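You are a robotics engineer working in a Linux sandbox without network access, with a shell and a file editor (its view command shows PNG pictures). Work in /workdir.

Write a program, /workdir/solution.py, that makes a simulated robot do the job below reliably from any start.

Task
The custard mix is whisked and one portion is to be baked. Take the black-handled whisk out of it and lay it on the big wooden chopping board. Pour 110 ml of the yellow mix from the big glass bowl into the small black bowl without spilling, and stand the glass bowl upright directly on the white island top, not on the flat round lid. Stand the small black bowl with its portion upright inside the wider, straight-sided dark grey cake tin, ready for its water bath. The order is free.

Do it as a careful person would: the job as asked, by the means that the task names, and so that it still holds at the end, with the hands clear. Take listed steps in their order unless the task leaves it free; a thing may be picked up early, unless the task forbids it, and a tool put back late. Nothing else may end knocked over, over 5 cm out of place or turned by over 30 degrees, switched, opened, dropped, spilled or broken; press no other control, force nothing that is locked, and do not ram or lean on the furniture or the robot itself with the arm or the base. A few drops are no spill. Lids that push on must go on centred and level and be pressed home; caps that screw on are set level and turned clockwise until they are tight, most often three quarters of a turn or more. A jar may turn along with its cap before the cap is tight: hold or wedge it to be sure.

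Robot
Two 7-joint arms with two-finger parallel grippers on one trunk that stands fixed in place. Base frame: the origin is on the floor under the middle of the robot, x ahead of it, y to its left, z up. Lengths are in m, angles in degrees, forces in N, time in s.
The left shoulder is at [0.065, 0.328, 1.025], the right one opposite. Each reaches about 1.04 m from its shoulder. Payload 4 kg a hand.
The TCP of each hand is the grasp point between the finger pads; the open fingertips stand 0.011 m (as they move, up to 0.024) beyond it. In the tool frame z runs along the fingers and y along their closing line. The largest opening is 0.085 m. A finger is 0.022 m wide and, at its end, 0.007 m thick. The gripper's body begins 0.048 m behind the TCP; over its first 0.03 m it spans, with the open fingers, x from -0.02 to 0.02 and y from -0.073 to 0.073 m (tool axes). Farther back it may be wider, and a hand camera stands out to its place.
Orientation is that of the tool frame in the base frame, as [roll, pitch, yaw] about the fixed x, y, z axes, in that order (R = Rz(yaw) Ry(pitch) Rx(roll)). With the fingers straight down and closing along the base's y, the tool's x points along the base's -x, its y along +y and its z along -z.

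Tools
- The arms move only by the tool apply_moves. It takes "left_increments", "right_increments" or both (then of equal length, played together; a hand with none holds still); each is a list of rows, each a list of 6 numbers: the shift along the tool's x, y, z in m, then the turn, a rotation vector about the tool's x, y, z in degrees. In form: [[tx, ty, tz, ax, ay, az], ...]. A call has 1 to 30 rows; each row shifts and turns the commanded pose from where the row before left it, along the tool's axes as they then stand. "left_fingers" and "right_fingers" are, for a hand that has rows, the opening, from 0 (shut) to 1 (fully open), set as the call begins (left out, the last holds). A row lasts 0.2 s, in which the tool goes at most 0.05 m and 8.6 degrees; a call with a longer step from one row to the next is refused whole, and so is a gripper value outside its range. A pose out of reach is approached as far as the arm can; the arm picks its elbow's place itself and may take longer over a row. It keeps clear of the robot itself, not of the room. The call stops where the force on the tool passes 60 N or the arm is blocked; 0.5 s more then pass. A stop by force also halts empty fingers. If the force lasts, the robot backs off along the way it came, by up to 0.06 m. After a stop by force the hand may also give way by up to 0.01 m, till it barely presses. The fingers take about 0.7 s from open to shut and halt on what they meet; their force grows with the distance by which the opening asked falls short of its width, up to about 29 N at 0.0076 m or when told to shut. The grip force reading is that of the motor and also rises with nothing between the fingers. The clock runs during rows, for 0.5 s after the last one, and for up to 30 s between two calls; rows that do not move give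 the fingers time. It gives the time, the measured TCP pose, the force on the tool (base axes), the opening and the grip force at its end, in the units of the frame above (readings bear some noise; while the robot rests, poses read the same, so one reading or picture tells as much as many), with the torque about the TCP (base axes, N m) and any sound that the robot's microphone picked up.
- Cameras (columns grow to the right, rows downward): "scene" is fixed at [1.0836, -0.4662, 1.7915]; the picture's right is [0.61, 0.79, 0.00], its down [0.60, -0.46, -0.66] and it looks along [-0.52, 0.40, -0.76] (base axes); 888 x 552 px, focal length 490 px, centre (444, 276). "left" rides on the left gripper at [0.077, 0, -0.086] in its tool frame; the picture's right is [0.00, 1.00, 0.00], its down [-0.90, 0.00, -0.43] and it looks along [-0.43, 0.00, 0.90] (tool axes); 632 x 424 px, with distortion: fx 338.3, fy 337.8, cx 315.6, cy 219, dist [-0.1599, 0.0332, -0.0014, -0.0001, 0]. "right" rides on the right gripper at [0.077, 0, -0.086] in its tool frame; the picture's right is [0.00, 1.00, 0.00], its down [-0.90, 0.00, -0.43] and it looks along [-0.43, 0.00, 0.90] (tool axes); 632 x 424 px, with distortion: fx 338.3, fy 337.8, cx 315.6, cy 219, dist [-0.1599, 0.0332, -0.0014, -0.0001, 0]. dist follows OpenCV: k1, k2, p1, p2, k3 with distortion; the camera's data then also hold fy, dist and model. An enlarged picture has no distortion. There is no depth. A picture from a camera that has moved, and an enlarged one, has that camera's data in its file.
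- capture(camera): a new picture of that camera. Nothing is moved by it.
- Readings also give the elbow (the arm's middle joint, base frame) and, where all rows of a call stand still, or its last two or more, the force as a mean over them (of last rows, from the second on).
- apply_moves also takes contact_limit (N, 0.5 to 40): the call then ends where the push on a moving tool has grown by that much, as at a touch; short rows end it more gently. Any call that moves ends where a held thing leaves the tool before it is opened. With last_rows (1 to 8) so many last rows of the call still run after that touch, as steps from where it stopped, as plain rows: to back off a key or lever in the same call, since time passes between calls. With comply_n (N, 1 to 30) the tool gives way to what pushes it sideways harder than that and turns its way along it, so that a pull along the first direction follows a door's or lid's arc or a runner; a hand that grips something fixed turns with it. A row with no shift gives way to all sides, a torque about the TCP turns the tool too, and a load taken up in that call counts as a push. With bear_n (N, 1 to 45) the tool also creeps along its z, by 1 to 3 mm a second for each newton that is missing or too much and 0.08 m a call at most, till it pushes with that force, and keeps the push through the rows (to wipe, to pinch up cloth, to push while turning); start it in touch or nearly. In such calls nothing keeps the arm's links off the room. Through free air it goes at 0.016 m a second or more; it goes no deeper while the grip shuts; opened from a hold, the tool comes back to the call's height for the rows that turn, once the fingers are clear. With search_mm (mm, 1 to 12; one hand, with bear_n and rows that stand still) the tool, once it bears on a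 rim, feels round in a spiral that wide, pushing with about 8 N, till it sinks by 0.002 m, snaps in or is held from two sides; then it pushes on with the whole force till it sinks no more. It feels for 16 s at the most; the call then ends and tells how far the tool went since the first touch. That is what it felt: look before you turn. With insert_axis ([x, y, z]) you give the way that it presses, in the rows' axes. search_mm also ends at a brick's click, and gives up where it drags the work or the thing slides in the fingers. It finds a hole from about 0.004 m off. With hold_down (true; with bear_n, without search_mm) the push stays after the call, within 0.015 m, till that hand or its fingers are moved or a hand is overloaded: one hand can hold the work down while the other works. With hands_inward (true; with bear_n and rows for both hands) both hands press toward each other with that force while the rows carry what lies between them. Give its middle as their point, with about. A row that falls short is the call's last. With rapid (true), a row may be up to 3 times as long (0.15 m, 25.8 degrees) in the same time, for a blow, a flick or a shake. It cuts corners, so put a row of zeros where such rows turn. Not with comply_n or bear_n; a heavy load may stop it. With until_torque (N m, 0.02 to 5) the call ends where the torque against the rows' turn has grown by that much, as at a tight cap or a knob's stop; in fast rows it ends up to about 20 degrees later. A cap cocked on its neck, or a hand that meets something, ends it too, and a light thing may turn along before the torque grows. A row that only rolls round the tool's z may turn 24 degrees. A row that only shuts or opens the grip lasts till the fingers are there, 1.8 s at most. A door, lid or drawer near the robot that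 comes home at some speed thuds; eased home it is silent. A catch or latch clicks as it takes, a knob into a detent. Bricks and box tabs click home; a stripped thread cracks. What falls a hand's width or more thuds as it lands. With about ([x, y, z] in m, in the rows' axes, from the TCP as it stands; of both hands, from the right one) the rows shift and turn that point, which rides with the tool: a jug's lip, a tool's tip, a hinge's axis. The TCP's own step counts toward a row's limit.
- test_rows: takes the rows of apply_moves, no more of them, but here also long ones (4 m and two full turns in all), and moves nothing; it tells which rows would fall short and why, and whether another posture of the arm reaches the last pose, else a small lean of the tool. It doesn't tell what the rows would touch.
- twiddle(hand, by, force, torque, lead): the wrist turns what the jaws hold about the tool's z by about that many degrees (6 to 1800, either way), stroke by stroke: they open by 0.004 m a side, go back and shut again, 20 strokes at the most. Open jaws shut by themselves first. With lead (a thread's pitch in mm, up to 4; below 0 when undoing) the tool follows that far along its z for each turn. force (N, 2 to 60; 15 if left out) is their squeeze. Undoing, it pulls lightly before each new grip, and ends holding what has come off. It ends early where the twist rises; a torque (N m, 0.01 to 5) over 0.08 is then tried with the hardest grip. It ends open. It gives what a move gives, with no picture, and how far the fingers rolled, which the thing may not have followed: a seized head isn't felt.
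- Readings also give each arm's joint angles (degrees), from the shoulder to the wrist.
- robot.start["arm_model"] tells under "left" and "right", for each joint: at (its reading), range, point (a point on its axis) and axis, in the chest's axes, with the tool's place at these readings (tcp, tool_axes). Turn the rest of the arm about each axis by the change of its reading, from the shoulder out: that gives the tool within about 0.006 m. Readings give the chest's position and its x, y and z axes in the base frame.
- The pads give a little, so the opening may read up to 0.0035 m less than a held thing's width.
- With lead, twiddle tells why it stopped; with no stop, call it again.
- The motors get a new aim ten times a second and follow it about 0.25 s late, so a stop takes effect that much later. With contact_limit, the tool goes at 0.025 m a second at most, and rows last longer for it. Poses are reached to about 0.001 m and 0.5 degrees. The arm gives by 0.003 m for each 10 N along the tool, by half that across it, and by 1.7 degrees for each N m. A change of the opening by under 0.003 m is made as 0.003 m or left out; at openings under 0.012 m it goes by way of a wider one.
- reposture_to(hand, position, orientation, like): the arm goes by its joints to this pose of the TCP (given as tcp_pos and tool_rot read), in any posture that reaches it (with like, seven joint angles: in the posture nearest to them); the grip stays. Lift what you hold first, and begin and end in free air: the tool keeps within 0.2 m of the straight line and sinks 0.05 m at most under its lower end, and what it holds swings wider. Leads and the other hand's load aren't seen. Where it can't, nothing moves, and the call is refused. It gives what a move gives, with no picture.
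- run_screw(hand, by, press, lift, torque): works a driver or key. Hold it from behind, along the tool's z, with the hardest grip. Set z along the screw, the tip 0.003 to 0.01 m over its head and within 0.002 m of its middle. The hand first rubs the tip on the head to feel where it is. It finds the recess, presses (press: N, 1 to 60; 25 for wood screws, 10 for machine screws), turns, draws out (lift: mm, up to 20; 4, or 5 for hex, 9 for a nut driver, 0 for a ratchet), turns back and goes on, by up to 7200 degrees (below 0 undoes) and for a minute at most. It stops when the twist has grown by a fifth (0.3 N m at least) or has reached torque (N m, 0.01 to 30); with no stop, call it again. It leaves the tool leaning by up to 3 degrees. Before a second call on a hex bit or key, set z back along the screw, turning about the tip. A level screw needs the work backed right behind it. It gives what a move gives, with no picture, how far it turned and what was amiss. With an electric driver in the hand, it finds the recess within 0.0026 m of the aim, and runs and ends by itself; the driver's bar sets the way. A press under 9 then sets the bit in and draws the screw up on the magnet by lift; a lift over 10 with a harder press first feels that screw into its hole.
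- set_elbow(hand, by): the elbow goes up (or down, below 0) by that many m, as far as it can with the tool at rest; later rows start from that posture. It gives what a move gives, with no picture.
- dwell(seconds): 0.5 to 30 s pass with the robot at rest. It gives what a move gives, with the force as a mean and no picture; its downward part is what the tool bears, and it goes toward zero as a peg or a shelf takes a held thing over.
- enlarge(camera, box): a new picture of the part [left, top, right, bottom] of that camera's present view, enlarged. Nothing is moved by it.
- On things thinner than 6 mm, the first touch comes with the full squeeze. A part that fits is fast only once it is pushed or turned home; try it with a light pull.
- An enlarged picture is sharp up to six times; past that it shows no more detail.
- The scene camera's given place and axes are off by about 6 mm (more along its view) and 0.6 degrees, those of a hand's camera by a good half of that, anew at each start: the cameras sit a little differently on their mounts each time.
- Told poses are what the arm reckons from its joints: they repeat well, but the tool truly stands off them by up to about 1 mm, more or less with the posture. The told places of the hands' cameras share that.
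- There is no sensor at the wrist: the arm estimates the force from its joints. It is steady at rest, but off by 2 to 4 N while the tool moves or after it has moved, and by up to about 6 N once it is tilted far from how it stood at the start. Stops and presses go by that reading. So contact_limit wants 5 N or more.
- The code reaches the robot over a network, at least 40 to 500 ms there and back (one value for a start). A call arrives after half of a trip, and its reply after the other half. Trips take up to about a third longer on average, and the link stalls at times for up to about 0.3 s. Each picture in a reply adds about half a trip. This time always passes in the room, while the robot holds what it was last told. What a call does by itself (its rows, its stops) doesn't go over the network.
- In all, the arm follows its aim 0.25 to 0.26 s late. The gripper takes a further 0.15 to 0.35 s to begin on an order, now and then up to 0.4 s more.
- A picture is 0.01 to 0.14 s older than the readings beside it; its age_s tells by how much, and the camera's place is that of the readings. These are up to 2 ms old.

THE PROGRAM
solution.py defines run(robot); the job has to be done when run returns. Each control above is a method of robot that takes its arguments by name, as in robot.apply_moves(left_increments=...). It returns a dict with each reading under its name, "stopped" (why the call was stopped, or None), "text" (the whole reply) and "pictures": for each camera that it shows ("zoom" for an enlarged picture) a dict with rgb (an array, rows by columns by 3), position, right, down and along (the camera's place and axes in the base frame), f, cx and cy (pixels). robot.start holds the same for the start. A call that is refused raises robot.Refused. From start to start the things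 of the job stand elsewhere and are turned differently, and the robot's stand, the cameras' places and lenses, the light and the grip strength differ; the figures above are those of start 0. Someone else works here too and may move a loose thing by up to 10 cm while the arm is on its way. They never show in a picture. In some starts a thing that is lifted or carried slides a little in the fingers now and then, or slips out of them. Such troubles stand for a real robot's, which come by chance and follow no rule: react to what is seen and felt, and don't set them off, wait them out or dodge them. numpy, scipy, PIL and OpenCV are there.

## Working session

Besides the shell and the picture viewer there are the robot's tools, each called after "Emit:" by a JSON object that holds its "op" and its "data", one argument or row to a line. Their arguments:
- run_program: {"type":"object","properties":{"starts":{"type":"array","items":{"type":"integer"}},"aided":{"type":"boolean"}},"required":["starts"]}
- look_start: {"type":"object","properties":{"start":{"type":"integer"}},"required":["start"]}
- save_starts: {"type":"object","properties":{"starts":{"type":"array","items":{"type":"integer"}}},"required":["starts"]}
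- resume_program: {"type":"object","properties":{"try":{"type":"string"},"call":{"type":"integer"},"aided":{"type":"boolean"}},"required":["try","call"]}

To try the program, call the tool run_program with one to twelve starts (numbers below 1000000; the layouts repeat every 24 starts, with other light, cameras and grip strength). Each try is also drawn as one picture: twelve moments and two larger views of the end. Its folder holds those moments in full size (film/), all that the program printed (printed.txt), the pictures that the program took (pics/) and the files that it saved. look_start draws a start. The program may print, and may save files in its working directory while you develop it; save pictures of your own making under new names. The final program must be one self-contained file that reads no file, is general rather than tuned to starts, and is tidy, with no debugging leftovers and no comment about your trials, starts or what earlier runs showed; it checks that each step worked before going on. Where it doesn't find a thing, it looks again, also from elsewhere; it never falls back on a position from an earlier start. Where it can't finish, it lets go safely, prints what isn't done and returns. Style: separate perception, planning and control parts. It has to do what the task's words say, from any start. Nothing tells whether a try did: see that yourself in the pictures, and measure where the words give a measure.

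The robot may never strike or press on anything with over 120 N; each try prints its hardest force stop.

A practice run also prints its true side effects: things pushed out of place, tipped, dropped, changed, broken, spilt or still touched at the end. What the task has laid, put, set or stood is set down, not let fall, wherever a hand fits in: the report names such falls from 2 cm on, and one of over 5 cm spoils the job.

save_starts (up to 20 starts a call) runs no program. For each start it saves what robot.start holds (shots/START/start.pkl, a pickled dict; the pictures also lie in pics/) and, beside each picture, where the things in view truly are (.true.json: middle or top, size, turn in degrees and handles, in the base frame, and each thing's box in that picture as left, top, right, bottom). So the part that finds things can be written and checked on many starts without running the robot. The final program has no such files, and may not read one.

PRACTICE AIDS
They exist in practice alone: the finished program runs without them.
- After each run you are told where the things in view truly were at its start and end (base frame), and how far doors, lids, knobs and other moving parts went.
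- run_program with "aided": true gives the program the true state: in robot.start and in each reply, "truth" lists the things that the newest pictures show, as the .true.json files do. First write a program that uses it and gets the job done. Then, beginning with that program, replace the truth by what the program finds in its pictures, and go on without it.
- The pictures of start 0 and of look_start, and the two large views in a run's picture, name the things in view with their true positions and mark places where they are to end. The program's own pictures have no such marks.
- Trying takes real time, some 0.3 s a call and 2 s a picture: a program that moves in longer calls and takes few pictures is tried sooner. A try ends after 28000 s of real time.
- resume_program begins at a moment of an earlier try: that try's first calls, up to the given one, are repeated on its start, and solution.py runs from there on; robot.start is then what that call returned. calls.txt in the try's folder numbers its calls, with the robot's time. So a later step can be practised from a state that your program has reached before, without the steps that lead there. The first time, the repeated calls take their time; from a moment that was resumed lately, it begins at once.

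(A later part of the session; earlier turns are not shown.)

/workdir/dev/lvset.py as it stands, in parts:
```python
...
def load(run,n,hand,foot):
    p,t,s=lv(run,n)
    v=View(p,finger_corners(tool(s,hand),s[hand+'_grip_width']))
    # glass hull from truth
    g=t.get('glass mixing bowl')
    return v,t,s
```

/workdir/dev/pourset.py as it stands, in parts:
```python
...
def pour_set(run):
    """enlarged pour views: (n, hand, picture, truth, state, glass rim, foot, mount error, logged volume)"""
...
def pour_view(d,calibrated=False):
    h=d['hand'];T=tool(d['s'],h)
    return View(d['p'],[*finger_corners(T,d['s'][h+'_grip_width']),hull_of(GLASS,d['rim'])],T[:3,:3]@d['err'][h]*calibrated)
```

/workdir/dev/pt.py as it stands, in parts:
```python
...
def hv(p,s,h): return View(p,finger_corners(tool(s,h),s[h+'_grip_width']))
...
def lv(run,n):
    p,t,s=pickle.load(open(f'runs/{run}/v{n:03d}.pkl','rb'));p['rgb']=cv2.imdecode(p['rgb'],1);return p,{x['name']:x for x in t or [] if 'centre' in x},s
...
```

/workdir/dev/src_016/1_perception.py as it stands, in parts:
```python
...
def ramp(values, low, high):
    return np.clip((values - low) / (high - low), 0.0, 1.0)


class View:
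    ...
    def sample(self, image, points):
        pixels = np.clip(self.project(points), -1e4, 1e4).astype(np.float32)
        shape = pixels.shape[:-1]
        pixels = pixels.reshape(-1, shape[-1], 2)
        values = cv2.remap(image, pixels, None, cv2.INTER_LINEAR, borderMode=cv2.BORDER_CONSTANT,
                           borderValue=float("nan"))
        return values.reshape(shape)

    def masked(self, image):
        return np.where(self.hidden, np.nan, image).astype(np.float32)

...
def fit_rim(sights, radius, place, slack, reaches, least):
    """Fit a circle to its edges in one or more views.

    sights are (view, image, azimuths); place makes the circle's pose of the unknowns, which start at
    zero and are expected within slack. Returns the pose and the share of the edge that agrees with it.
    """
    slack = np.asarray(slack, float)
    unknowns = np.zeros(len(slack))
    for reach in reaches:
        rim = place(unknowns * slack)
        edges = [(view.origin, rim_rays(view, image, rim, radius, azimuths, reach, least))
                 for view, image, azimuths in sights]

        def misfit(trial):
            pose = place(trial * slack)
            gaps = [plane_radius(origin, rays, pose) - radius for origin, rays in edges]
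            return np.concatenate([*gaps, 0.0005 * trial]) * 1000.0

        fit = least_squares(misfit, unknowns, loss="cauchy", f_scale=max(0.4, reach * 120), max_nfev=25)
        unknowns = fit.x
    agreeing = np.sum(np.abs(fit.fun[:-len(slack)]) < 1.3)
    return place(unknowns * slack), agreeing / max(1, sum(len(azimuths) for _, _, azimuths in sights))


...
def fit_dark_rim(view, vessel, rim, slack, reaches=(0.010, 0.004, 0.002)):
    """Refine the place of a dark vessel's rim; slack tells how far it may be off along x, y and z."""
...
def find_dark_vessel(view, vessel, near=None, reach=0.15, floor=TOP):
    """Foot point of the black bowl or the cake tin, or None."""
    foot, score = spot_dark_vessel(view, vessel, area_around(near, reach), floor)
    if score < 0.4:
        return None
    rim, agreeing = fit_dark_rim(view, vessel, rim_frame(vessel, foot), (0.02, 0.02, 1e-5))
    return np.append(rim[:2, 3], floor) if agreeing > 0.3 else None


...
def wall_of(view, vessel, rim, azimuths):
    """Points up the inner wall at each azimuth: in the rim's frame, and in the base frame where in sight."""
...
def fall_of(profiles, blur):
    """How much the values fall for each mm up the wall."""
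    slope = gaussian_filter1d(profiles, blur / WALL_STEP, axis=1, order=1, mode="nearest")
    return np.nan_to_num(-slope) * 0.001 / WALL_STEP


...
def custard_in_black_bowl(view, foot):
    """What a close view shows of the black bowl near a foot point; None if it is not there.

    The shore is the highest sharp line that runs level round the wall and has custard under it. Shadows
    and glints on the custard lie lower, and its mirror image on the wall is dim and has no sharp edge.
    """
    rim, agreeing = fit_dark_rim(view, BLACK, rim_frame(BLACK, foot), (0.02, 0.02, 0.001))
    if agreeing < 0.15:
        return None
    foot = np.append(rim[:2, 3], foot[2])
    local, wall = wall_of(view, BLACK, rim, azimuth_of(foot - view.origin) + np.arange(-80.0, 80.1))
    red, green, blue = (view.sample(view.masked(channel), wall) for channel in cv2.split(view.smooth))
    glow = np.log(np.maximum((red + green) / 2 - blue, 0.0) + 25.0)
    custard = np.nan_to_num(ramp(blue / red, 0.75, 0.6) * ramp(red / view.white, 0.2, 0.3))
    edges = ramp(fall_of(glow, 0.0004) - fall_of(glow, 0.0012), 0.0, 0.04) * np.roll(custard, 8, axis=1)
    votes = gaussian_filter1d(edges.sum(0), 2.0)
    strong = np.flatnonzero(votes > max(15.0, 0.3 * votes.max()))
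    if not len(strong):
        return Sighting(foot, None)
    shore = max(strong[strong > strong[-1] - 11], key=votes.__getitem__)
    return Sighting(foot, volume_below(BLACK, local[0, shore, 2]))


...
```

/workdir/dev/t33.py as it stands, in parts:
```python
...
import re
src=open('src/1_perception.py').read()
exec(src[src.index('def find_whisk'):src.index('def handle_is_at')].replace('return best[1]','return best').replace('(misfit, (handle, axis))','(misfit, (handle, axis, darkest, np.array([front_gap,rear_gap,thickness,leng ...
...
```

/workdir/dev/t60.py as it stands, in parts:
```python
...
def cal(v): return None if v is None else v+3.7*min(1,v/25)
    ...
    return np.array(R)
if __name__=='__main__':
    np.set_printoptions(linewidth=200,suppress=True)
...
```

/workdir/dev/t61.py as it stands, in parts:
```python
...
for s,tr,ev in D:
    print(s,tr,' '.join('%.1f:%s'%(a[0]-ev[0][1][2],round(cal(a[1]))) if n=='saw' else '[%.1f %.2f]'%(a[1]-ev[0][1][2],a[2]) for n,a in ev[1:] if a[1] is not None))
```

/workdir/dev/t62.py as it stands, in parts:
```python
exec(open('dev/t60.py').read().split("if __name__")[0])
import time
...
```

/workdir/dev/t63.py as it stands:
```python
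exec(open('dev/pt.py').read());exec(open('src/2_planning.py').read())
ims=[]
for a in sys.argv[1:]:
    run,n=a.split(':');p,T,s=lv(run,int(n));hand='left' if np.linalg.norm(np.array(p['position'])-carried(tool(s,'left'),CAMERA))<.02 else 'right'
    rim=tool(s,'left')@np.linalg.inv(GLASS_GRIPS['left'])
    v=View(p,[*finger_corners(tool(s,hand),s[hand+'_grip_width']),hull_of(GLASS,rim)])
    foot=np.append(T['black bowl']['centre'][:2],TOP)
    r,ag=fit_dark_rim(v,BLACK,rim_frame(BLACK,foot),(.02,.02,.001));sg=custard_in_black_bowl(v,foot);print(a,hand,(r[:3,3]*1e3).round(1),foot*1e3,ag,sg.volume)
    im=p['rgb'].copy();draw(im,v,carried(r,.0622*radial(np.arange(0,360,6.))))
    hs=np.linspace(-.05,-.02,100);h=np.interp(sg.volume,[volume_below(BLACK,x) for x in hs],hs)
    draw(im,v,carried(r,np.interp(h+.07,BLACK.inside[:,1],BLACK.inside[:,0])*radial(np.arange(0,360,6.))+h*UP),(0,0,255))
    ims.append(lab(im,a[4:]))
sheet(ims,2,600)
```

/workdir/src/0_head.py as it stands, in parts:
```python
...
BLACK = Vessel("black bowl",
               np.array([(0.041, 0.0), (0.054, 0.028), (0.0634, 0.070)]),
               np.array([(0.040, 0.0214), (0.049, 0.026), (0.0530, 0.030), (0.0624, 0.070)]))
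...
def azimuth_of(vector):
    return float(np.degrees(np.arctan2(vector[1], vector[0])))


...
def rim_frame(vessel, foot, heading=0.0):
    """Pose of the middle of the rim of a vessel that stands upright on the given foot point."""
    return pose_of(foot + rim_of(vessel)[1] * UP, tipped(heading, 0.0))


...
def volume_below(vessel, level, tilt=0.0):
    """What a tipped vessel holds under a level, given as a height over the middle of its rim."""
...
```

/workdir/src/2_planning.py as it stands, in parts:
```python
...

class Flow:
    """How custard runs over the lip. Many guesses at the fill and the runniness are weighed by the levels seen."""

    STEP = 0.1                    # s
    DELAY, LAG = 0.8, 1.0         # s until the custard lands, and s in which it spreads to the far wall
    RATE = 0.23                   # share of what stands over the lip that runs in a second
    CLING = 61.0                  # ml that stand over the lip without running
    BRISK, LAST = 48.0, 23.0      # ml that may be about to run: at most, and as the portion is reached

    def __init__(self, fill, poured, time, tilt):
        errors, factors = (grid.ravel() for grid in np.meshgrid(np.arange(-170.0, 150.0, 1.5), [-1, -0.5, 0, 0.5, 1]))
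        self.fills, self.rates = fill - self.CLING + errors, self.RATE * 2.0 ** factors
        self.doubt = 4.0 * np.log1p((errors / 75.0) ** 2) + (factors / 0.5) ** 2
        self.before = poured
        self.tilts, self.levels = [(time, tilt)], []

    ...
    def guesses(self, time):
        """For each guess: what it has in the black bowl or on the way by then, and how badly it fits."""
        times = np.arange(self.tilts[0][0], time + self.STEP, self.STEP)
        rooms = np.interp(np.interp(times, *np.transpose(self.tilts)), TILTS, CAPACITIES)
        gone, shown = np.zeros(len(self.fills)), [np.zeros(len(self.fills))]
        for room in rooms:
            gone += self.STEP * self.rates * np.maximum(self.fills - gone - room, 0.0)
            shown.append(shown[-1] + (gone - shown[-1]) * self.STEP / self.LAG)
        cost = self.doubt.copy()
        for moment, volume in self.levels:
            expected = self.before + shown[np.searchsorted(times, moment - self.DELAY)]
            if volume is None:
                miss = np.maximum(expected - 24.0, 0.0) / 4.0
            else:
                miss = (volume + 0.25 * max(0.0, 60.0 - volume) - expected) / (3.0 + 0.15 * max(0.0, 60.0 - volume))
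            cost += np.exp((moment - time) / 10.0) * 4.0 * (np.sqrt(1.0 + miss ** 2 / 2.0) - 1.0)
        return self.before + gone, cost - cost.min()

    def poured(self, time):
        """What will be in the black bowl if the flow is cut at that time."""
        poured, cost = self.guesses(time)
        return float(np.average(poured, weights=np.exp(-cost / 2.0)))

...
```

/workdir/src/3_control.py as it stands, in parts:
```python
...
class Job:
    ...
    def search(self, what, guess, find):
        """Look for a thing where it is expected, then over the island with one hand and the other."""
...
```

View /workdir/dev/m.png

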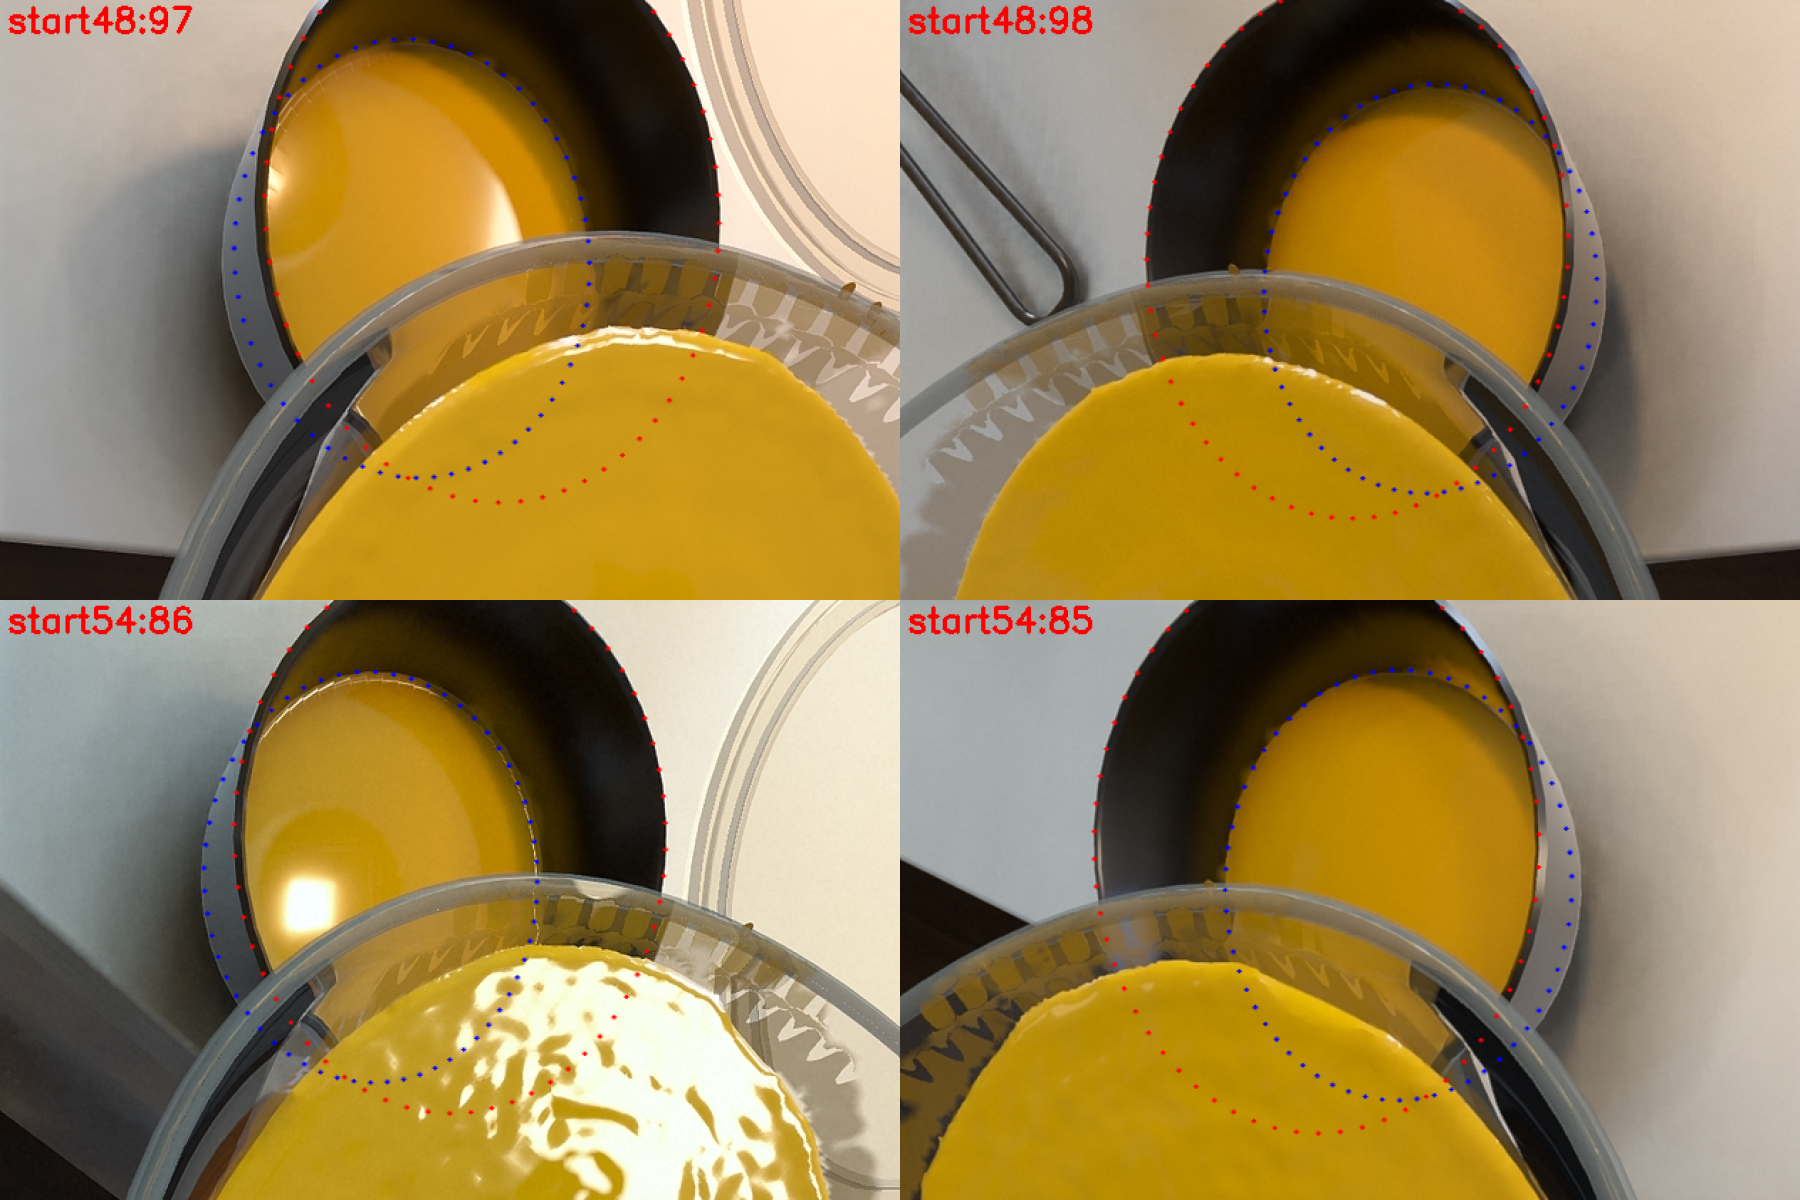

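```bash
cd /workdir; cat > dev/t64.py <<'E'
import re,numpy as np
TRUE=dict(zip(range(24,36),[120,112,115,122,111,123,123,116,119,119,118,116]))
for run,S in (('016',range(24,36)),('018',range(48,60))):
  for s in S:
    L=open(f'runs/{run}_start{s}/log.txt').read().split('\n')
    end=max(i for i,l in enumerate(L) if l.startswith('RESULT poured'));beg=max(i for i,l in enumerate(L[:end]) if 'dwell' in l)
    out={}
    for l in L[beg:end]:
        m=re.search(r'enlarge (\w+)',l)
        if m: h=m.group(1)
        m=re.search(r'fit_dark_rim.*P\[([^\]]*)\].*, ([\d.]+)\)',l)
        if m: z=float(m.group(1).split()[2]);ag=float(m.group(2))
        m=re.search(r'custard_in_black_bowl.*, ([\d.]+)\)',l)
        if m: out[h]='%s z%+.0f ag%.2f %6.1f'%(h[0],(z-.98)*1e3,ag,float(m.group(1))+(3.7-TRUE[s]-1 if run=='016' else 0))
    print(s,out.get('left'),'|',out.get('right'))
E
python3 dev/t64.py; grep -A22 "RESULT poured" runs/018_start54/log.txt | cut -c1-120 | head -5; grep -n -E "capture|enlarge" runs/018_start54/log.txt | tail -18; cat dev/pourset.py
```

```text
24 l z+0 ag0.29    4.4 | r z+0 ag0.33    0.6
25 l z-1 ag0.34    3.0 | r z+0 ag0.37    1.2
26 l z+1 ag0.26    5.6 | r z+0 ag0.24    0.0
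27 l z+0 ag0.38   -1.4 | r z-1 ag0.31   -1.4
28 l z+0 ag0.33   -1.5 | r z+0 ag0.43    0.3
29 l z-1 ag0.40    1.4 | r z+0 ag0.53   -4.2
30 l z+0 ag0.29    5.1 | r z+2 ag0.23    1.4
31 l z+0 ag0.23    4.6 | r z-1 ag0.24    2.8
32 l z-1 ag0.33   -2.1 | r z+0 ag0.33   -0.2
33 l z+0 ag0.26    3.5 | r z+0 ag0.36    1.6
34 l z-2 ag0.34    2.6 | r z+2 ag0.35   -4.8
35 l z-1 ag0.31    2.8 | r z+0 ag0.27    0.9
48 l z+0 ag0.23  125.4 | r z-1 ag0.37  116.1
49 l z+1 ag0.26  106.8 | r z+0 ag0.30  105.0
50 l z+2 ag0.24  116.1 | r z+1 ag0.21  116.1
51 l z+0 ag0.34  108.7 | r z+0 ag0.33  114.2
52 l z-2 ag0.31  108.7 | r z+0 ag0.28  108.7
53 l z-1 ag0.31  106.8 | r z+1 ag0.26  106.8
54 l z+5 ag0.34   94.0 | r z+0 ag0.33  105.0
55 l z+3 ag0.24  118.0 | r z-1 ag0.33  116.1
56 l z+3 ag0.25  112.4 | r z+2 ag0.28  110.5
57 l z-1 ag0.39  110.5 | r z+0 ag0.42  106.8
58 l z+0 ag0.38  110.5 | r z+2 ag0.25  108.7
59 l z+2 ag0.25  114.2 | r z+0 ag0.28  114.2
RESULT poured 104.8 fill 564.5984916400756 heading 30.0 tilt 28.0 trip 0.10 looks 22
 87  122.3 apply_ l n3 [0.1853, 0.2814, 1.088] F[-1, 2, -9] w0.0076 J[27, -45, -4, 126, 4, 76, -69] r n3 [0.2921, 0.0966
      TRUTH glass mixing bowl [0.222, 0.179, 1.063] 28
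 88  128.9 apply_ l n30 [0.5512, 0.1438, 1.0888] F[-2, 4, -6] w0.0076 J[33, 2, 13, 116, -6, 15, -20] r n30 [0.5525, -0.0
      TRUTH glass mixing bowl [0.546, 0.038, 1.057] 1
283: 82        enlarge left [323, 0, 536, 188] 
293: 85        enlarge right [113, 0, 319, 192] 
297: 86        enlarge left [317, 0, 522, 194] 
307: 89        capture left  
308: 90        capture right  
313: 91        capture scene  
315: 92        capture left  
316: 93        capture right  
322: 96        capture left  
323: 97        capture right  
338:105        capture right  
343:108        capture left  
346:109        capture scene  
350:111        capture left  
356:113        capture left  
357:114        capture right  
371:120        capture scene  
385:128        capture left  
exec(open('dev/pt.py').read())
import re
def nums(s): return np.array(re.findall(r'-?\d+\.?\d*(?:e-?\d+)?',s),float)
def pour_set(run):
    """enlarged pour views: (n, hand, picture, truth, state, glass rim, foot, mount error, logged volume)"""
    L=open(f'runs/{run}/log.txt').read().split('\n'); out=[]
    grips=None; foot=None; errs={h:np.zeros(3) for h in HANDS}; last=None; pend=[]; mode=None
    for i,l in enumerate(L):
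        m=re.match(r'\s*(\d+)\s+(capture|enlarge) (left|right)',l)
        if m:
            last=(int(m[1]),m[3])
            if m[2]=='enlarge':
                p,t,s=lv(run,last[0]); vol=None
                for l2 in L[i+1:i+4]:
                    m2=re.search(r'custard_in_black_bowl -> \(\[(.*?)\], (.*?)\)',l2)
                    if m2: vol=None if m2[2]=='None' else float(m2[2])
                out.append(dict(n=last[0],hand=m[3],p=p,t=t,s=s,rim=tool(s,'left')@np.linalg.inv(grips),foot=foot,err=dict(errs),vol=vol))
        m=re.search(r'fit_glass_rim -> \(P\[(.*?)\] r\[(.*?)\], (.*?)\)',l)
        if m:
            P=pose_of(nums(m[1]),turn(nums(m[2])))
            if 'fit_glass_rim' in L[i+1] and 'capture right' in L[i-1] and not nums(m[2]).any():
                P2=nums(re.search(r'P\[(.*?)\]',L[i+1])[1]); mid=(P[:3,3]+P2)/2; mid[2]=TOP+LID_FLOOR+.091
                s=lv(run,last[0])[2]
                for h,seen in (('left',P[:3,3]),('right',P2)): errs[h]=errs[h]+tool(s,h)[:3,:3].T@(mid-seen)
            elif 'custard_in_glass' in L[i+1]:
                s=lv(run,last[0])[2]; grips=np.linalg.inv(P)@tool(s,'left')
        m=re.search(r'black_bowl_under_lip -> \[(.*?)\]',l)
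        if m: foot=nums(m[1])
    return out
def pour_view(d,calibrated=False):
    h=d['hand'];T=tool(d['s'],h)
    return View(d['p'],[*finger_corners(T,d['s'][h+'_grip_width']),hull_of(GLASS,d['rim'])],T[:3,:3]@d['err'][h]*calibrated)
```

```bash
cd /workdir; cat > dev/t65.py <<'E'
exec(open('dev/pt.py').read());exec(open('src/2_planning.py').read())
import re
TRUE=dict(zip(range(24,36),[120,112,115,122,111,123,123,116,119,119,118,116]))
def zoom(p,k=3):
    q=dict(p);q['rgb']=cv2.resize(p['rgb'],None,fx=k,fy=k,interpolation=cv2.INTER_CUBIC)
    for a in('f','fy'): q[a]=p[a]*k
    for a in('cx','cy'): q[a]=(p[a]+.5)*k-.5
    return q
for run,S in (('016',range(24,36)),('018',range(48,60))):
  for s in S:
    L=open(f'runs/{run}_start{s}/log.txt').read().split('\n')
    end=max(i for i,l in enumerate(L) if l.startswith('RESULT poured'));told=float(L[end].split()[2])
    first=next(i for i,l in enumerate(L) if i>end and 'spot_dark_vessel black' in l)
    ns=[(int(m[1]),m[2]) for l in L[first-1:first+22] for m in [re.match(r' *(\d+) +capture (left|right)',l)] if m][:3 if run=='018' else 2]
    out=[]
    for n,h in ns:
        p,T,st=lv(f'{run}_start{s}',n);v=hv(zoom(p),st,h)
        foot=find_dark_vessel(hv(p,st,h),BLACK,np.array(T['black bowl']['centre']),.05)
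        sg=foot is not None and custard_in_black_bowl(v,foot)
        out.append('%s %s'%(h[0],sg and sg.volume and round(sg.volume)))
    print(s,'true',TRUE.get(s),'told',round(told+(3.7 if run=='016' else 0)),out)
E
python3 dev/t65.py
```

```text
24 true 120 told 122 ['l 127', 'l 122']
25 true 112 told 114 ['l 127', 'l 118']
26 true 115 told 116 ['l 122', 'l 120']
27 true 122 told 122 ['l 124', 'l False']
28 true 111 told 111 ['l 118', 'l 116']
29 true 123 told 120 ['l 124', 'l 125']
30 true 123 told 125 ['l 137', 'l 131']
31 true 116 told 120 ['l 124', 'l 120']
32 true 119 told 118 ['l 120', 'l 122']
33 true 119 told 122 ['l 135', 'l 127']
34 true 118 told 114 ['l 135', 'l 127']
35 true 116 told 118 ['l 124', 'l 120']
48 true None told 116 ['l 111', 'l 111', 'r 109']
49 true None told 106 ['l 111', 'l 111', 'r 111']
50 true None told 116 ['l 112', 'l 118', 'r False']
51 true None told 110 ['l 112', 'l 111', 'r 112']
52 true None told 109 ['l 118', 'l 114', 'r 111']
53 true None told 107 ['l 116', 'l 111', 'r 107']
54 true None told 105 ['l 105', 'l 105', 'r 109']
55 true None told 116 ['l 120', 'l 118', 'r 124']
56 true None told 112 ['l 125', 'l 116', 'r 114']
57 true None told 108 ['l 109', 'l 112', 'r 111']
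58 true None told 109 ['l 111', 'l 114', 'r 114']
59 true None told 114 ['l 116', 'l 116', 'r 118']
```

```bash
cd /workdir; cat > dev/t66.py <<'E'
exec(open('dev/t60.py').read().split("if __name__")[0])
import itertools
T18={48:110,49:107,50:115.5,51:109.5,52:109,53:106.5,54:104,55:117.5,56:None,57:108.5,58:110,59:None}
DD=[]
for s,tr,ev in D: DD.append((s,tr,[(n,[a[0],cal(a[1])]) if n=='saw' else (n,a) for n,a in ev]))
for s,tr in T18.items():
    L=[l.split()[1:] for l in open(f'runs/018_start{s}/log.txt') if 'FLOW' in l]
    ev=[(l[0],[None if x=='None' else float(x) for x in l[1:]]) for l in L]
    if tr is None:
        k=next(i for i,(n,a) in enumerate(ev) if n=='tipped' and i>3 and a[2]<[b for m,b in ev[:i] if m=='tipped'][-1][2]-4); ev=ev[:k+3]; tr=np.mean([a[1] for n,a in ev[-2:]])
    DD.append((s,tr,ev))
    print(s,tr,' '.join('%.1f:%s'%(a[0]-ev[0][1][2],round(a[1])) if n=='saw' else '[%.1f %.2f]'%(a[1]-ev[0][1][2],a[2]) for n,a in ev[1:][-24:] if a[1] is not None))
src=open('src/2_planning.py').read(); src=src[src.index('class Flow'):]
def score(expo,delay,lag,mem,sig,rate=.23):
    g=dict(globals());exec(src.replace("np.maximum(self.fills - gone - room, 0.0)","35*(np.maximum(self.fills - gone - room, 0.0)/35)**%f"%expo).replace("/ 10.0","/ %f"%mem).replace("(factors / 0.5)","(factors / %f)"%sig),g);F=g['Flow'];F.DELAY,F.LAG,F.RATE=delay,lag,rate
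    E=[]
    for s,tr,ev in DD:
        f=F(*ev[0][1]);cut=[a for n,a in ev if n=='tipped'][-1]
        for n,a in ev[1:]:
            if a is cut: E.append(f.poured(a[0]+.1)-tr);break
            getattr(f,n)(*a)
    return np.array(E)
E=score(1,.8,1,10,.5);print(E.round(),E.mean(),E.std())
R=[]
for c in itertools.product((.5,1,1.5),(.4,.8),(.5,1,1.5),(3,10,40),(.25,.5,1)):
    E=score(*c);R.append((round(E.std(),2),round(E.mean(),1),round(E[:12].mean()-E[12:].mean(),1),c))
for r in sorted(R)[:12]: print(r)
E
time python3 dev/t66.py
```

```text
48 110 [14.6 31.52] 14.9:69 15.2:72 15.4:71 15.7:72 15.9:74 16.1:81 16.4:81 16.6:85 16.8:85 17.1:90 17.4:90 17.6:94 17.8:94 18.1:96 18.3:94 18.6:98 18.8:94 19.1:99 19.3:98 19.6:103 [19.8 26.52] 23.2:125 23.4:116
49 107 [9.8 31.05] 10.3:18 [11.2 31.44] 11.7:37 [12.5 31.78] 13.0:46 [13.9 32.12] 14.4:58 [15.2 32.41] 15.6:71 16.1:72 16.5:71 16.9:76 17.4:81 17.8:81 [18.4 32.55] 18.8:94 19.3:96 19.8:94 20.2:96 20.6:98 [21.4 27.55] 25.0:105 25.4:107
50 115.5 10.5:13 [11.5 32.92] 12.5:34 [13.5 33.45] 14.0:48 [15.0 33.89] 15.5:60 [16.5 34.22] 17.0:69 17.5:78 18.0:80 18.4:83 18.9:83 19.4:92 19.8:92 20.3:96 20.8:92 21.3:96 21.8:94 [22.4 34.77] 22.9:105 [24.2 29.77] 28.0:116 28.5:116
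51 109.5 14.5:72 14.8:80 15.1:80 15.3:83 15.6:81 15.9:85 16.2:83 16.5:90 16.8:90 17.0:94 17.3:92 17.5:98 17.8:94 18.1:98 18.3:94 [18.2 34.34] 18.5:98 18.7:94 19.0:99 19.3:99 19.6:105 [20.5 29.34] 23.8:109 24.1:114
52 109 11.2:38 [12.1 35.05] 12.5:53 [13.4 35.47] 13.8:62 [14.7 35.69] 15.1:72 15.4:74 15.7:78 16.0:83 16.3:62 16.6:85 17.0:65 17.3:87 17.6:72 [18.2 35.86] 18.6:98 18.9:76 19.2:98 19.5:101 19.9:103 [20.8 30.86] 24.2:109 24.6:109
53 106.5 15.9:76 16.2:72 16.5:83 16.8:80 17.0:85 17.3:81 17.6:89 17.8:85 18.1:94 18.4:90 18.7:98 18.9:94 19.2:98 19.4:96 19.7:99 19.9:98 20.2:101 20.5:96 20.8:99 21.0:103 21.3:107 [21.8 30.15] 25.2:107 25.4:107
54 104 [8.8 31.13] [10.1 31.50] 10.4:13 [11.4 31.85] 11.7:19 [12.6 32.22] 12.9:40 [13.9 32.54] 14.2:51 [15.1 32.88] 15.4:62 [16.4 33.03] 16.7:81 17.0:85 17.2:85 17.5:89 17.8:94 18.1:96 18.3:94 [19.3 28.03] 22.6:105 22.9:94
55 117.5 [12.0 34.87] 12.3:41 [13.2 35.28] 13.6:55 [14.5 35.70] 14.9:71 15.3:72 15.6:72 16.0:76 16.3:80 16.6:83 17.0:83 17.3:94 17.7:94 18.0:94 18.3:89 18.6:87 19.0:94 19.3:96 [19.8 36.26] 20.1:96 [21.2 31.26] 24.7:116 25.0:118
56 103.15 13.9:56 [14.8 32.99] 15.0:62 15.2:74 15.5:69 15.8:76 16.0:69 16.3:76 16.6:71 [17.2 33.15] 17.4:89 17.7:83 18.0:90 18.2:87 18.5:98 18.8:89 19.1:99 19.3:92 19.6:101 19.9:92 20.2:101 [20.9 28.15] 24.2:103 24.5:103
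57 108.5 [15.8 30.39] 16.1:72 16.3:76 16.5:80 16.8:81 17.0:81 17.2:83 17.5:87 17.8:90 18.0:92 18.3:92 18.6:94 18.8:92 19.1:96 19.3:94 19.5:94 19.8:96 20.0:98 20.3:101 20.6:101 20.8:103 [21.0 25.39] 24.5:111 24.7:107
58 110 [5.5 31.01] [7.3 31.61] [9.1 31.98] 9.8:11 [10.8 32.48] 11.5:15 [12.7 32.98] 13.4:38 [14.5 33.50] 15.2:53 [16.3 33.97] 17.0:74 17.6:72 18.3:83 19.0:85 19.7:96 20.3:92 21.0:98 21.7:99 [22.1 28.97] 26.0:111 26.6:109
59 102.225 [4.6 32.21] [6.5 33.02] [8.5 33.77] 9.2:64 10.8:64 11.7:20 [13.2 33.91] 13.9:37 [15.9 34.07] 16.6:51 [18.4 35.33] 19.1:55 [20.4 36.11] 21.1:74 22.0:83 22.8:87 23.7:98 [24.7 31.11] 28.8:103 29.6:101
[-1.  5.  3. -4.  5. -3. -3.  1. -0. -1. -2. -0. -3.  0. -1. -1. -0.  2.
  3. -8.  4. -2. -4.  6.] -0.1604326689669732 3.283652102094977
(np.float64(2.87), np.float64(-1.2), np.float64(0.2), (0.5, 0.4, 1, 10, 1))
(np.float64(2.9), np.float64(-0.4), np.float64(1.4), (0.5, 0.4, 1, 3, 1))
(np.float64(2.91), np.float64(-4.2), np.float64(1.0), (1, 0.4, 0.5, 3, 1))
(np.float64(2.92), np.float64(-4.5), np.float64(1.0), (1, 0.4, 0.5, 3, 0.5))
(np.float64(2.92), np.float64(-1.8), np.float64(0.2), (0.5, 0.8, 0.5, 10, 1))
(np.float64(2.92), np.float64(-1.0), np.float64(0.4), (0.5, 0.4, 1, 10, 0.5))
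(np.float64(2.92), np.float64(-1.0), np.float64(1.3), (0.5, 0.8, 0.5, 3, 1))
(np.float64(2.93), np.float64(-5.8), np.float64(0.6), (1.5, 0.4, 0.5, 3, 1))
(np.float64(2.94), np.float64(-3.0), np.float64(1.3), (0.5, 0.4, 0.5, 3, 0.5))
(np.float64(2.94), np.float64(-1.7), np.float64(0.3), (0.5, 0.8, 0.5, 10, 0.5))
(np.float64(2.96), np.float64(-6.1), np.float64(0.6), (1.5, 0.4, 0.5, 3, 0.5))
(np.float64(2.96), np.float64(-1.0), np.float64(1.3), (0.5, 0.8, 0.5, 3, 0.5))
real	0m28.680s
user	0m25.745s
sys	0m0.778s
```

```bash
cd /workdir; for s in 59 52; do awk '/enlarge/{n=$1" "$3} /FLOW saw/{printf "%s:%s  ", n, $4}' runs/018_start$s/log.txt; echo; done
```

```text
50 right:None  52 left:None  54 right:None  56 left:None  58 right:63.5  59 left:None  60 right:63.5  61 left:20.39  63 right:36.72  65 left:51.36  67 right:54.77  69 left:74.16  70 right:83.14  71 left:86.73  72 right:97.65  75 left:103.15  76 right:101.3  77 left:103.15  79 right:101.3  81 left:103.15  83 right:108.68  86 left:114.24  87 right:114.24  
84 right:None  86 left:None  88 right:None  90 left:None  92 right:None  94 left:None  96 right:None  98 left:16.4  101 left:38.28  103 right:53.07  105 left:61.71  107 right:72.37  108 left:74.16  109 right:77.74  110 left:83.14  111 right:61.71  112 left:84.93  113 right:65.25  114 left:86.73  115 right:72.37  117 left:97.65  118 right:75.93  119 left:97.65  120 right:101.3  121 left:103.15  124 right:108.68  125 left:108.68  
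```

```bash
cd /workdir; sed -i 's/sheet(ims,2,600)/sheet(ims,3,430)/; s/sg=custard_in_black_bowl(v,foot);/sg=custard_in_black_bowl(v,foot);sg=sg._replace(volume=sg.volume or 0);/' dev/t63.py; python3 dev/t63.py 018_start59:58 018_start59:60 018_start59:61 018_start52:109 018_start52:111 018_start52:118
```

```text
018_start59:58 right [405.  253.1 979.5] [407. 255. 910.] 0.23863636363636365 63.49736977176978
018_start59:60 right [404.9 253.  979.6] [407. 255. 910.] 0.23863636363636365 63.49736977176978
018_start59:61 left [409.9 255.5 980.1] [407. 255. 910.] 0.23863636363636365 20.390435119151526
018_start52:109 right [473.7 248.5 980.1] [469. 247. 910.] 0.20224719101123595 72.37038905625539
018_start52:111 right [473.7 248.5 980.1] [469. 247. 910.] 0.21348314606741572 77.74035630911703
018_start52:118 right [474.  248.7 980.1] [469. 247. 910.] 0.21348314606741572 90.35698409577812
```

View /workdir/dev/m.png

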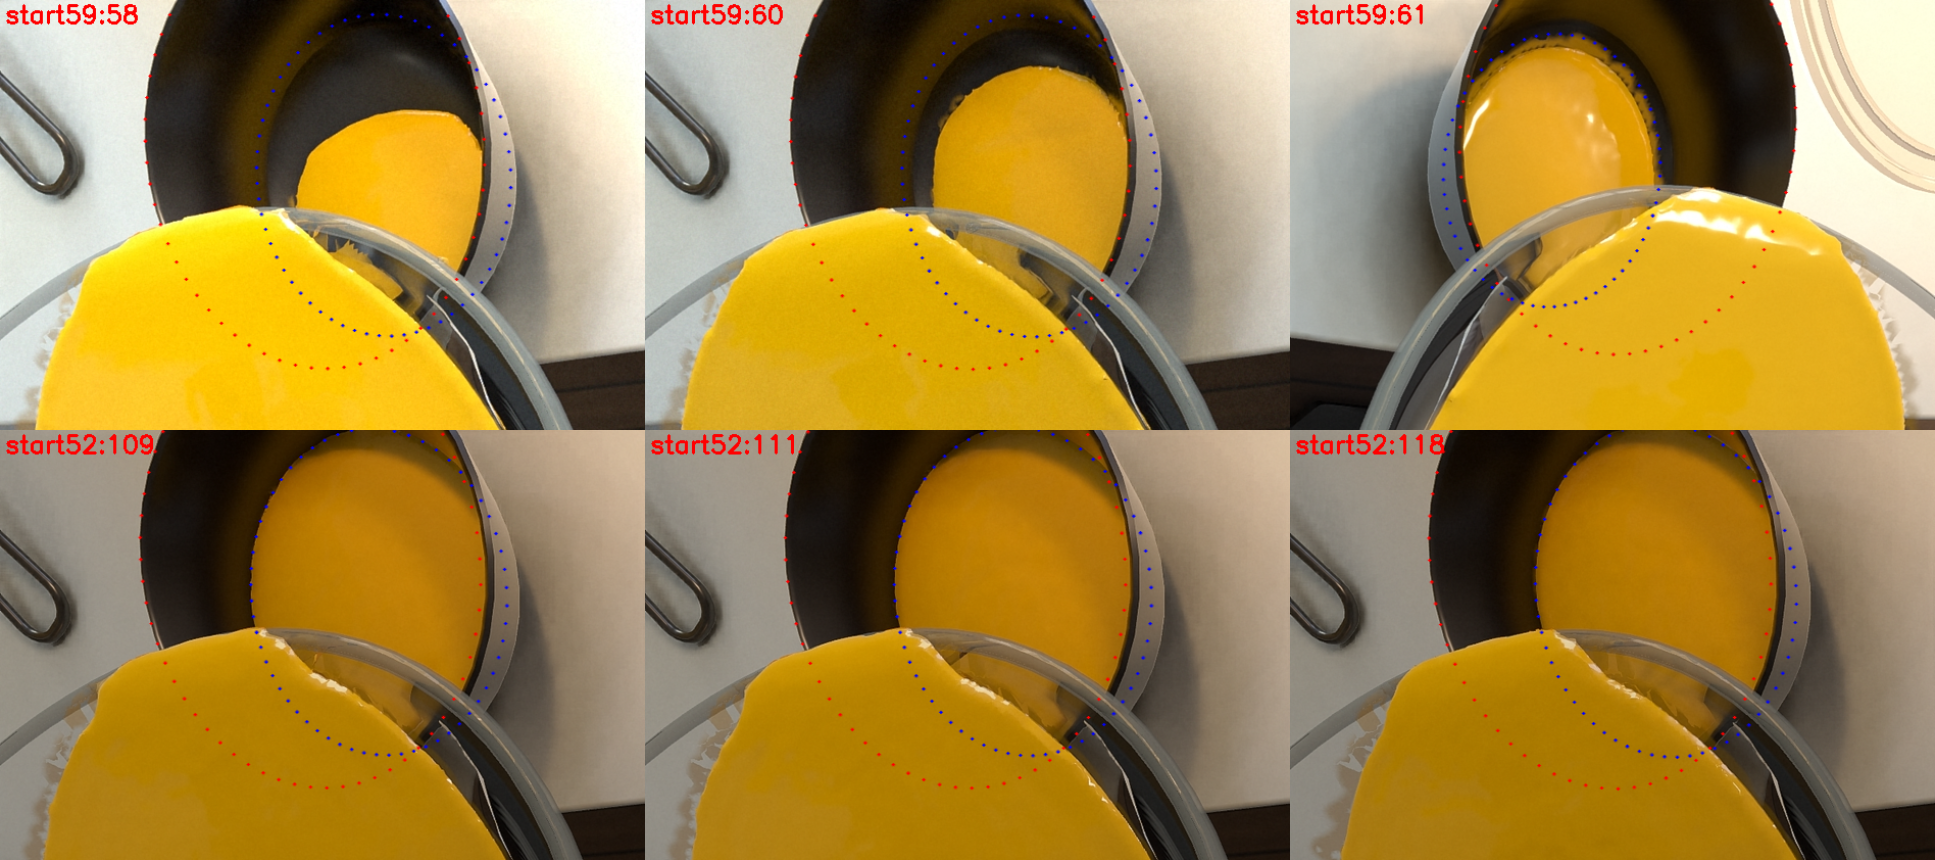

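```bash
cd /workdir; cat > dev/t67.py <<'E'
exec(open('dev/pourset.py').read())
import os
cache='dev/walls.pkl'
if not os.path.exists(cache):
    W={}
    for run in [f'015_start{k}' for k in range(12)]+[f'016_start{k}' for k in range(24,36)]+[f'018_start{k}' for k in range(48,60)]:
        W[run]=[]
        try: ds=pour_set(run)
        except Exception as e: print(run,e); continue
        for d in ds:
            view=pour_view(d,True);foot=d['foot']
            rim,ag=fit_dark_rim(view,BLACK,rim_frame(BLACK,foot),(0.02,0.02,0.001))
            foot=np.append(rim[:2,3],foot[2])
            local,wall=wall_of(view,BLACK,rim,azimuth_of(foot-view.origin)+np.arange(-80.0,80.1))
            rgb=np.array([view.sample(view.masked(c),wall) for c in cv2.split(view.smooth)],np.float16)
            W[run].append(dict(n=d['n'],hand=d['hand'],vol=d['vol'],rgb=rgb,white=view.white,z=local[0,:,2],ag=ag,rim=rim,true=d['t'].get('black bowl',{}).get('centre')))
    pickle.dump(W,open(cache,'wb'))
E
time python3 dev/t67.py; ls -la dev/walls.pkl
cat > dev/t68.py <<'E'
exec(open('dev/pt.py').read())
W=pickle.load(open('dev/walls.pkl','rb'))
def read(d,new):
    red,green,blue=d['rgb'].astype(np.float32)
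    glow = np.log(np.maximum((red + green) / 2 - blue, 0.0) + 25.0)
    c = ramp(blue / red, 0.75, 0.6) * ramp(red / d['white'], 0.2, 0.3); custard=np.nan_to_num(c)
    edges = ramp(fall_of(glow, 0.0004) - fall_of(glow, 0.0012), 0.0, 0.04) * np.roll(custard, 8, axis=1)
    if new: edges*=ramp(np.cumsum(custard,1)/np.arange(1,custard.shape[1]+1),*new)
    votes = gaussian_filter1d(edges.sum(0), 2.0)
    strong = np.flatnonzero(votes > max(15.0, 0.3 * votes.max()))
    if not len(strong): return None,votes.max()
    shore = max(strong[strong > strong[-1] - 11], key=votes.__getitem__)
    return round(volume_below(BLACK, d['z'][shore])),votes[shore]
if __name__=='__main__':
  for run,ds in W.items():
    o=[]
    for d in ds:
        (a,va),(b,vb)=read(d,None),read(d,(.5,.75))
        if a!=b and (a is None or b is None or abs(a-b)>2): o.append('%d%s:%s->%s(%.0f,%.0f)'%(d['n'],d['hand'][0],a,b,va,vb))
    print(run,len(ds),*o)
  for run in ('018_start52','018_start48'): print([(d['n'],d['vol'] and round(d['vol']),read(d,None)[0],(d['rim'][:3,3]*1e3).round(1).tolist()) for d in W[run] if d['vol']][-12:])
E
python3 dev/t68.py
```

```text
-rw-r--r-- 1 agent agent 53649 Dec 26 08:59 dev/walls.pkl
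real	0m1.619s
user	0m0.935s
sys	0m0.137s
Traceback (most recent call last):
  File "/workdir/dev/t68.py", line 15, in <module>
    for run,ds in W.items():
                  ^^^^^^^
AttributeError: 'list' object has no attribute 'items'
```

```bash
cd /workdir; sed -i 's/walls.pkl/walls2.pkl/' dev/t67.py dev/t68.py; time python3 dev/t67.py; ls -la dev/walls2.pkl; python3 dev/t68.py
```

```text
-rw-r--r-- 1 agent agent 227775334 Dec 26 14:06 dev/walls2.pkl
015_start0 32
015_start1 16
015_start2 19
015_start3 36
015_start4 23
015_start5 21
015_start6 14
015_start7 24
015_start8 45
015_start9 23
015_start10 27
015_start11 27
016_start24 22
016_start25 25 82r:112->109(62,71)
016_start26 31 62r:62->None(15,12)
016_start27 29
016_start28 28
016_start29 20
016_start30 25
016_start31 17
016_start32 20
016_start33 19
016_start34 34
016_start35 32
018_start48 35
018_start49 24
018_start50 25
018_start51 35
018_start52 28
018_start53 38
018_start54 22 86l:96->92(38,43)
018_start55 28
018_start56 38
018_start57 37
018_start58 19
018_start59 23 58r:63->None(19,1) 60r:63->13(18,45)
[(111, 62, 81, [468.3, 248.4, 980.1]), (112, 85, 85, [468.8, 248.7, 980.4]), (113, 65, 65, [474.4, 261.8, 967.4]), (114, 87, 89, [468.8, 248.7, 980.4]), (115, 72, 90, [468.3, 248.3, 980.1]), (117, 98, 98, [468.8, 248.8, 980.5]), (118, 76, 76, [474.5, 261.6, 967.8]), (119, 98, 98, [468.8, 248.8, 980.5]), (120, 101, 85, [473.9, 260.4, 969.0]), (121, 103, 103, [468.7, 248.8, 980.5]), (124, 109, 109, [468.5, 248.2, 980.3]), (125, 109, 109, [470.0, 246.4, 978.2])]
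[(85, 90, 90, [465.5, 266.1, 980.0]), (86, 94, 94, [463.0, 266.8, 978.9]), (87, 94, 92, [465.6, 266.0, 980.0]), (88, 96, 96, [463.0, 266.8, 978.9]), (89, 94, 94, [465.6, 266.0, 980.0]), (90, 98, 98, [463.0, 266.8, 978.9]), (91, 94, 94, [465.6, 266.0, 980.0]), (92, 99, 99, [463.1, 266.7, 979.0]), (93, 98, 98, [465.6, 266.1, 980.0]), (94, 103, 103, [463.1, 266.7, 979.0]), (97, 125, 125, [465.1, 266.8, 980.4]), (98, 116, 116, [463.7, 267.0, 978.9])]
real	1m41.919s
user	1m16.326s
sys	0m4.040s
```

```bash
cd /workdir; python3 - <<'E'
p='src/1_perception.py'; s=open(p).read()
def rep(a,b):
    global s
    assert s.count(a)==1,(s.count(a),a)
    s=s.replace(a,b)
rep('''    edges = ramp(fall_of(glow, 0.0004) - fall_of(glow, 0.0012), 0.0, 0.04) * np.roll(custard, 8, axis=1)
''','''    filled = np.roll(custard, 8, axis=1) * ramp(custard.cumsum(1) / np.arange(1, custard.shape[1] + 1), 0.5, 0.75)
    edges = ramp(fall_of(glow, 0.0004) - fall_of(glow, 0.0012), 0.0, 0.04) * filled
''')
rep('''        fit = least_squares(misfit, unknowns, loss="cauchy", f_scale=max(0.4, reach * 120), max_nfev=25)
''','''        fit = least_squares(misfit, unknowns, bounds=(-2.0, 2.0), loss="cauchy", f_scale=max(0.4, reach * 120),
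                            max_nfev=25)
''')
open(p,'w').write(s)
E
cat > dev/t69.py <<'E'
exec(open('dev/pourset.py').read())
TRUE=dict(zip(range(24,36),[120,112,115,122,111,123,123,116,119,119,118,116]))
src=open('src/1_perception.py').read()
V={}
for name,subs in {'free':[("bounds=(-2.0, 2.0), ","")],'b2':[],'b1':[("(0.02, 0.02, 0.001))","(0.02, 0.02, 0.0005))")],'fix':[("(0.02, 0.02, 0.001))","(0.02, 0.02, 1e-5))")]}.items():
    t=src
    for a,b in subs: assert a in t; t=t.replace(a,b)
    g=dict(globals());exec(t,g);V[name]=g['custard_in_black_bowl']
runs=[f'016_start{k}' for k in range(24,36)]+[f'018_start{k}' for k in range(48,60)]
R={}
for run in runs[int(sys.argv[1])::2]:
    R[run]=[]
    for d in pour_set(run):
        if (d['vol'] or 0)<55: continue
        view=pour_view(d,True);R[run].append((d['n'],d['hand'],{k:(lambda s:s and s.volume)(f(view,d['foot'])) for k,f in V.items()}))
pickle.dump(R,open(f'dev/t69_{sys.argv[1]}.pkl','wb'))
E
(python3 dev/t69.py 0 & python3 dev/t69.py 1; wait)
cat > dev/t70.py <<'E'
import pickle,numpy as np
R={**pickle.load(open('dev/t69_0.pkl','rb')),**pickle.load(open('dev/t69_1.pkl','rb'))}
TRUE=dict(zip(range(24,36),[120,112,115,122,111,123,123,116,119,119,118,116]))
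for k in R['018_start48'][0][2]:
    E=[];Z=[];LR=[];bad=[]
    for run,ds in sorted(R.items()):
        v=np.array([d[2][k] or np.nan for d in ds]);s=int(run[-2:])
        z=v[1:-3]-(v[:-4]+v[2:-2])/2;Z+=list(z);LR.append(v[-1]-v[-2])
        if s in TRUE: E.append(v[-2:]-TRUE[s]-1)
        bad+=[(s,ds[i+1][0],round(x)) for i,x in enumerate(np.nan_to_num(z,nan=99)) if abs(x)>11]
    E=np.array(E);print(k,'single %.1f±%.1f pair ±%.1f'%(E.mean(),E.std(),E.mean(1).std()),'zigzag %.1f'%np.sqrt(np.nanmean(np.square(Z))),'LR %.1f'%np.sqrt(np.mean(np.square(LR))),np.round(LR),bad)
E
python3 dev/t70.py
```

```text
free single 1.5±2.7 pair ±2.1 zigzag 5.8 LR 4.6 [  4.  -4.  -6.   0.  -2.   4.  -2.  -2.  -2.   0.   7.   2. -11.   0.
   0.   6.   0.   0. -13.   4.   2.  -4.  -2.   0.] [(34, 86, 11), (34, 87, -11), (34, 88, 12), (34, 89, -11), (34, 90, 11), (34, 91, -13), (34, 92, 12), (34, 93, -11), (52, 112, 12), (52, 113, -21), (52, 117, 14), (52, 118, -22), (52, 119, 17), (52, 120, -15), (56, 80, -14), (56, 82, 13), (59, 60, 99), (59, 69, 25)]
b2 single 1.4±2.7 pair ±2.0 zigzag 5.1 LR 5.0 [  4.  -4.  -6.   0.  -2.   4.  -4.  -2.  -2.   0.   7.   2. -11.   0.
   0.   6.   0.   0. -16.   2.   0.  -4.  -2.   0.] [(34, 80, 12), (34, 81, -12), (34, 82, 12), (34, 86, 11), (34, 87, -11), (34, 88, 13), (34, 89, -13), (34, 90, 12), (34, 91, -13), (34, 92, 13), (34, 93, -13), (56, 80, -12), (59, 60, 99), (59, 69, 25)]
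b1 single 1.5±3.0 pair ±2.0 zigzag 5.3 LR 4.5 [ 4. -2. -4.  2. -2.  4. -6.  0. -2.  0. 11.  4. -9. -2.  2.  6.  2.  4.
 -7. -4.  0. -6. -4.  2.] [(27, 92, 13), (34, 77, -13), (34, 80, 14), (34, 81, -13), (34, 82, 13), (34, 83, -14), (34, 86, 13), (34, 87, -12), (34, 88, 13), (34, 89, -13), (34, 90, 12), (34, 91, -14), (34, 92, 15), (34, 93, -15), (59, 60, 99), (59, 69, 25)]
fix single 1.7±3.2 pair ±2.1 zigzag 5.9 LR 5.1 [ 4. -4. -4.  6. -4.  4. -2.  0.  0.  0. 13.  4. -7. -4.  4.  7.  2.  4.
 -7. -4.  2. -7. -6.  4.] [(27, 92, 14), (34, 77, -14), (34, 78, 13), (34, 79, -13), (34, 80, 15), (34, 81, -15), (34, 82, 15), (34, 83, -15), (34, 84, 13), (34, 85, -13), (34, 86, 15), (34, 87, -14), (34, 88, 15), (34, 89, -15), (34, 90, 14), (34, 91, -16), (34, 92, 17), (34, 93, -16), (59, 60, 99), (59, 69, 25)]
```

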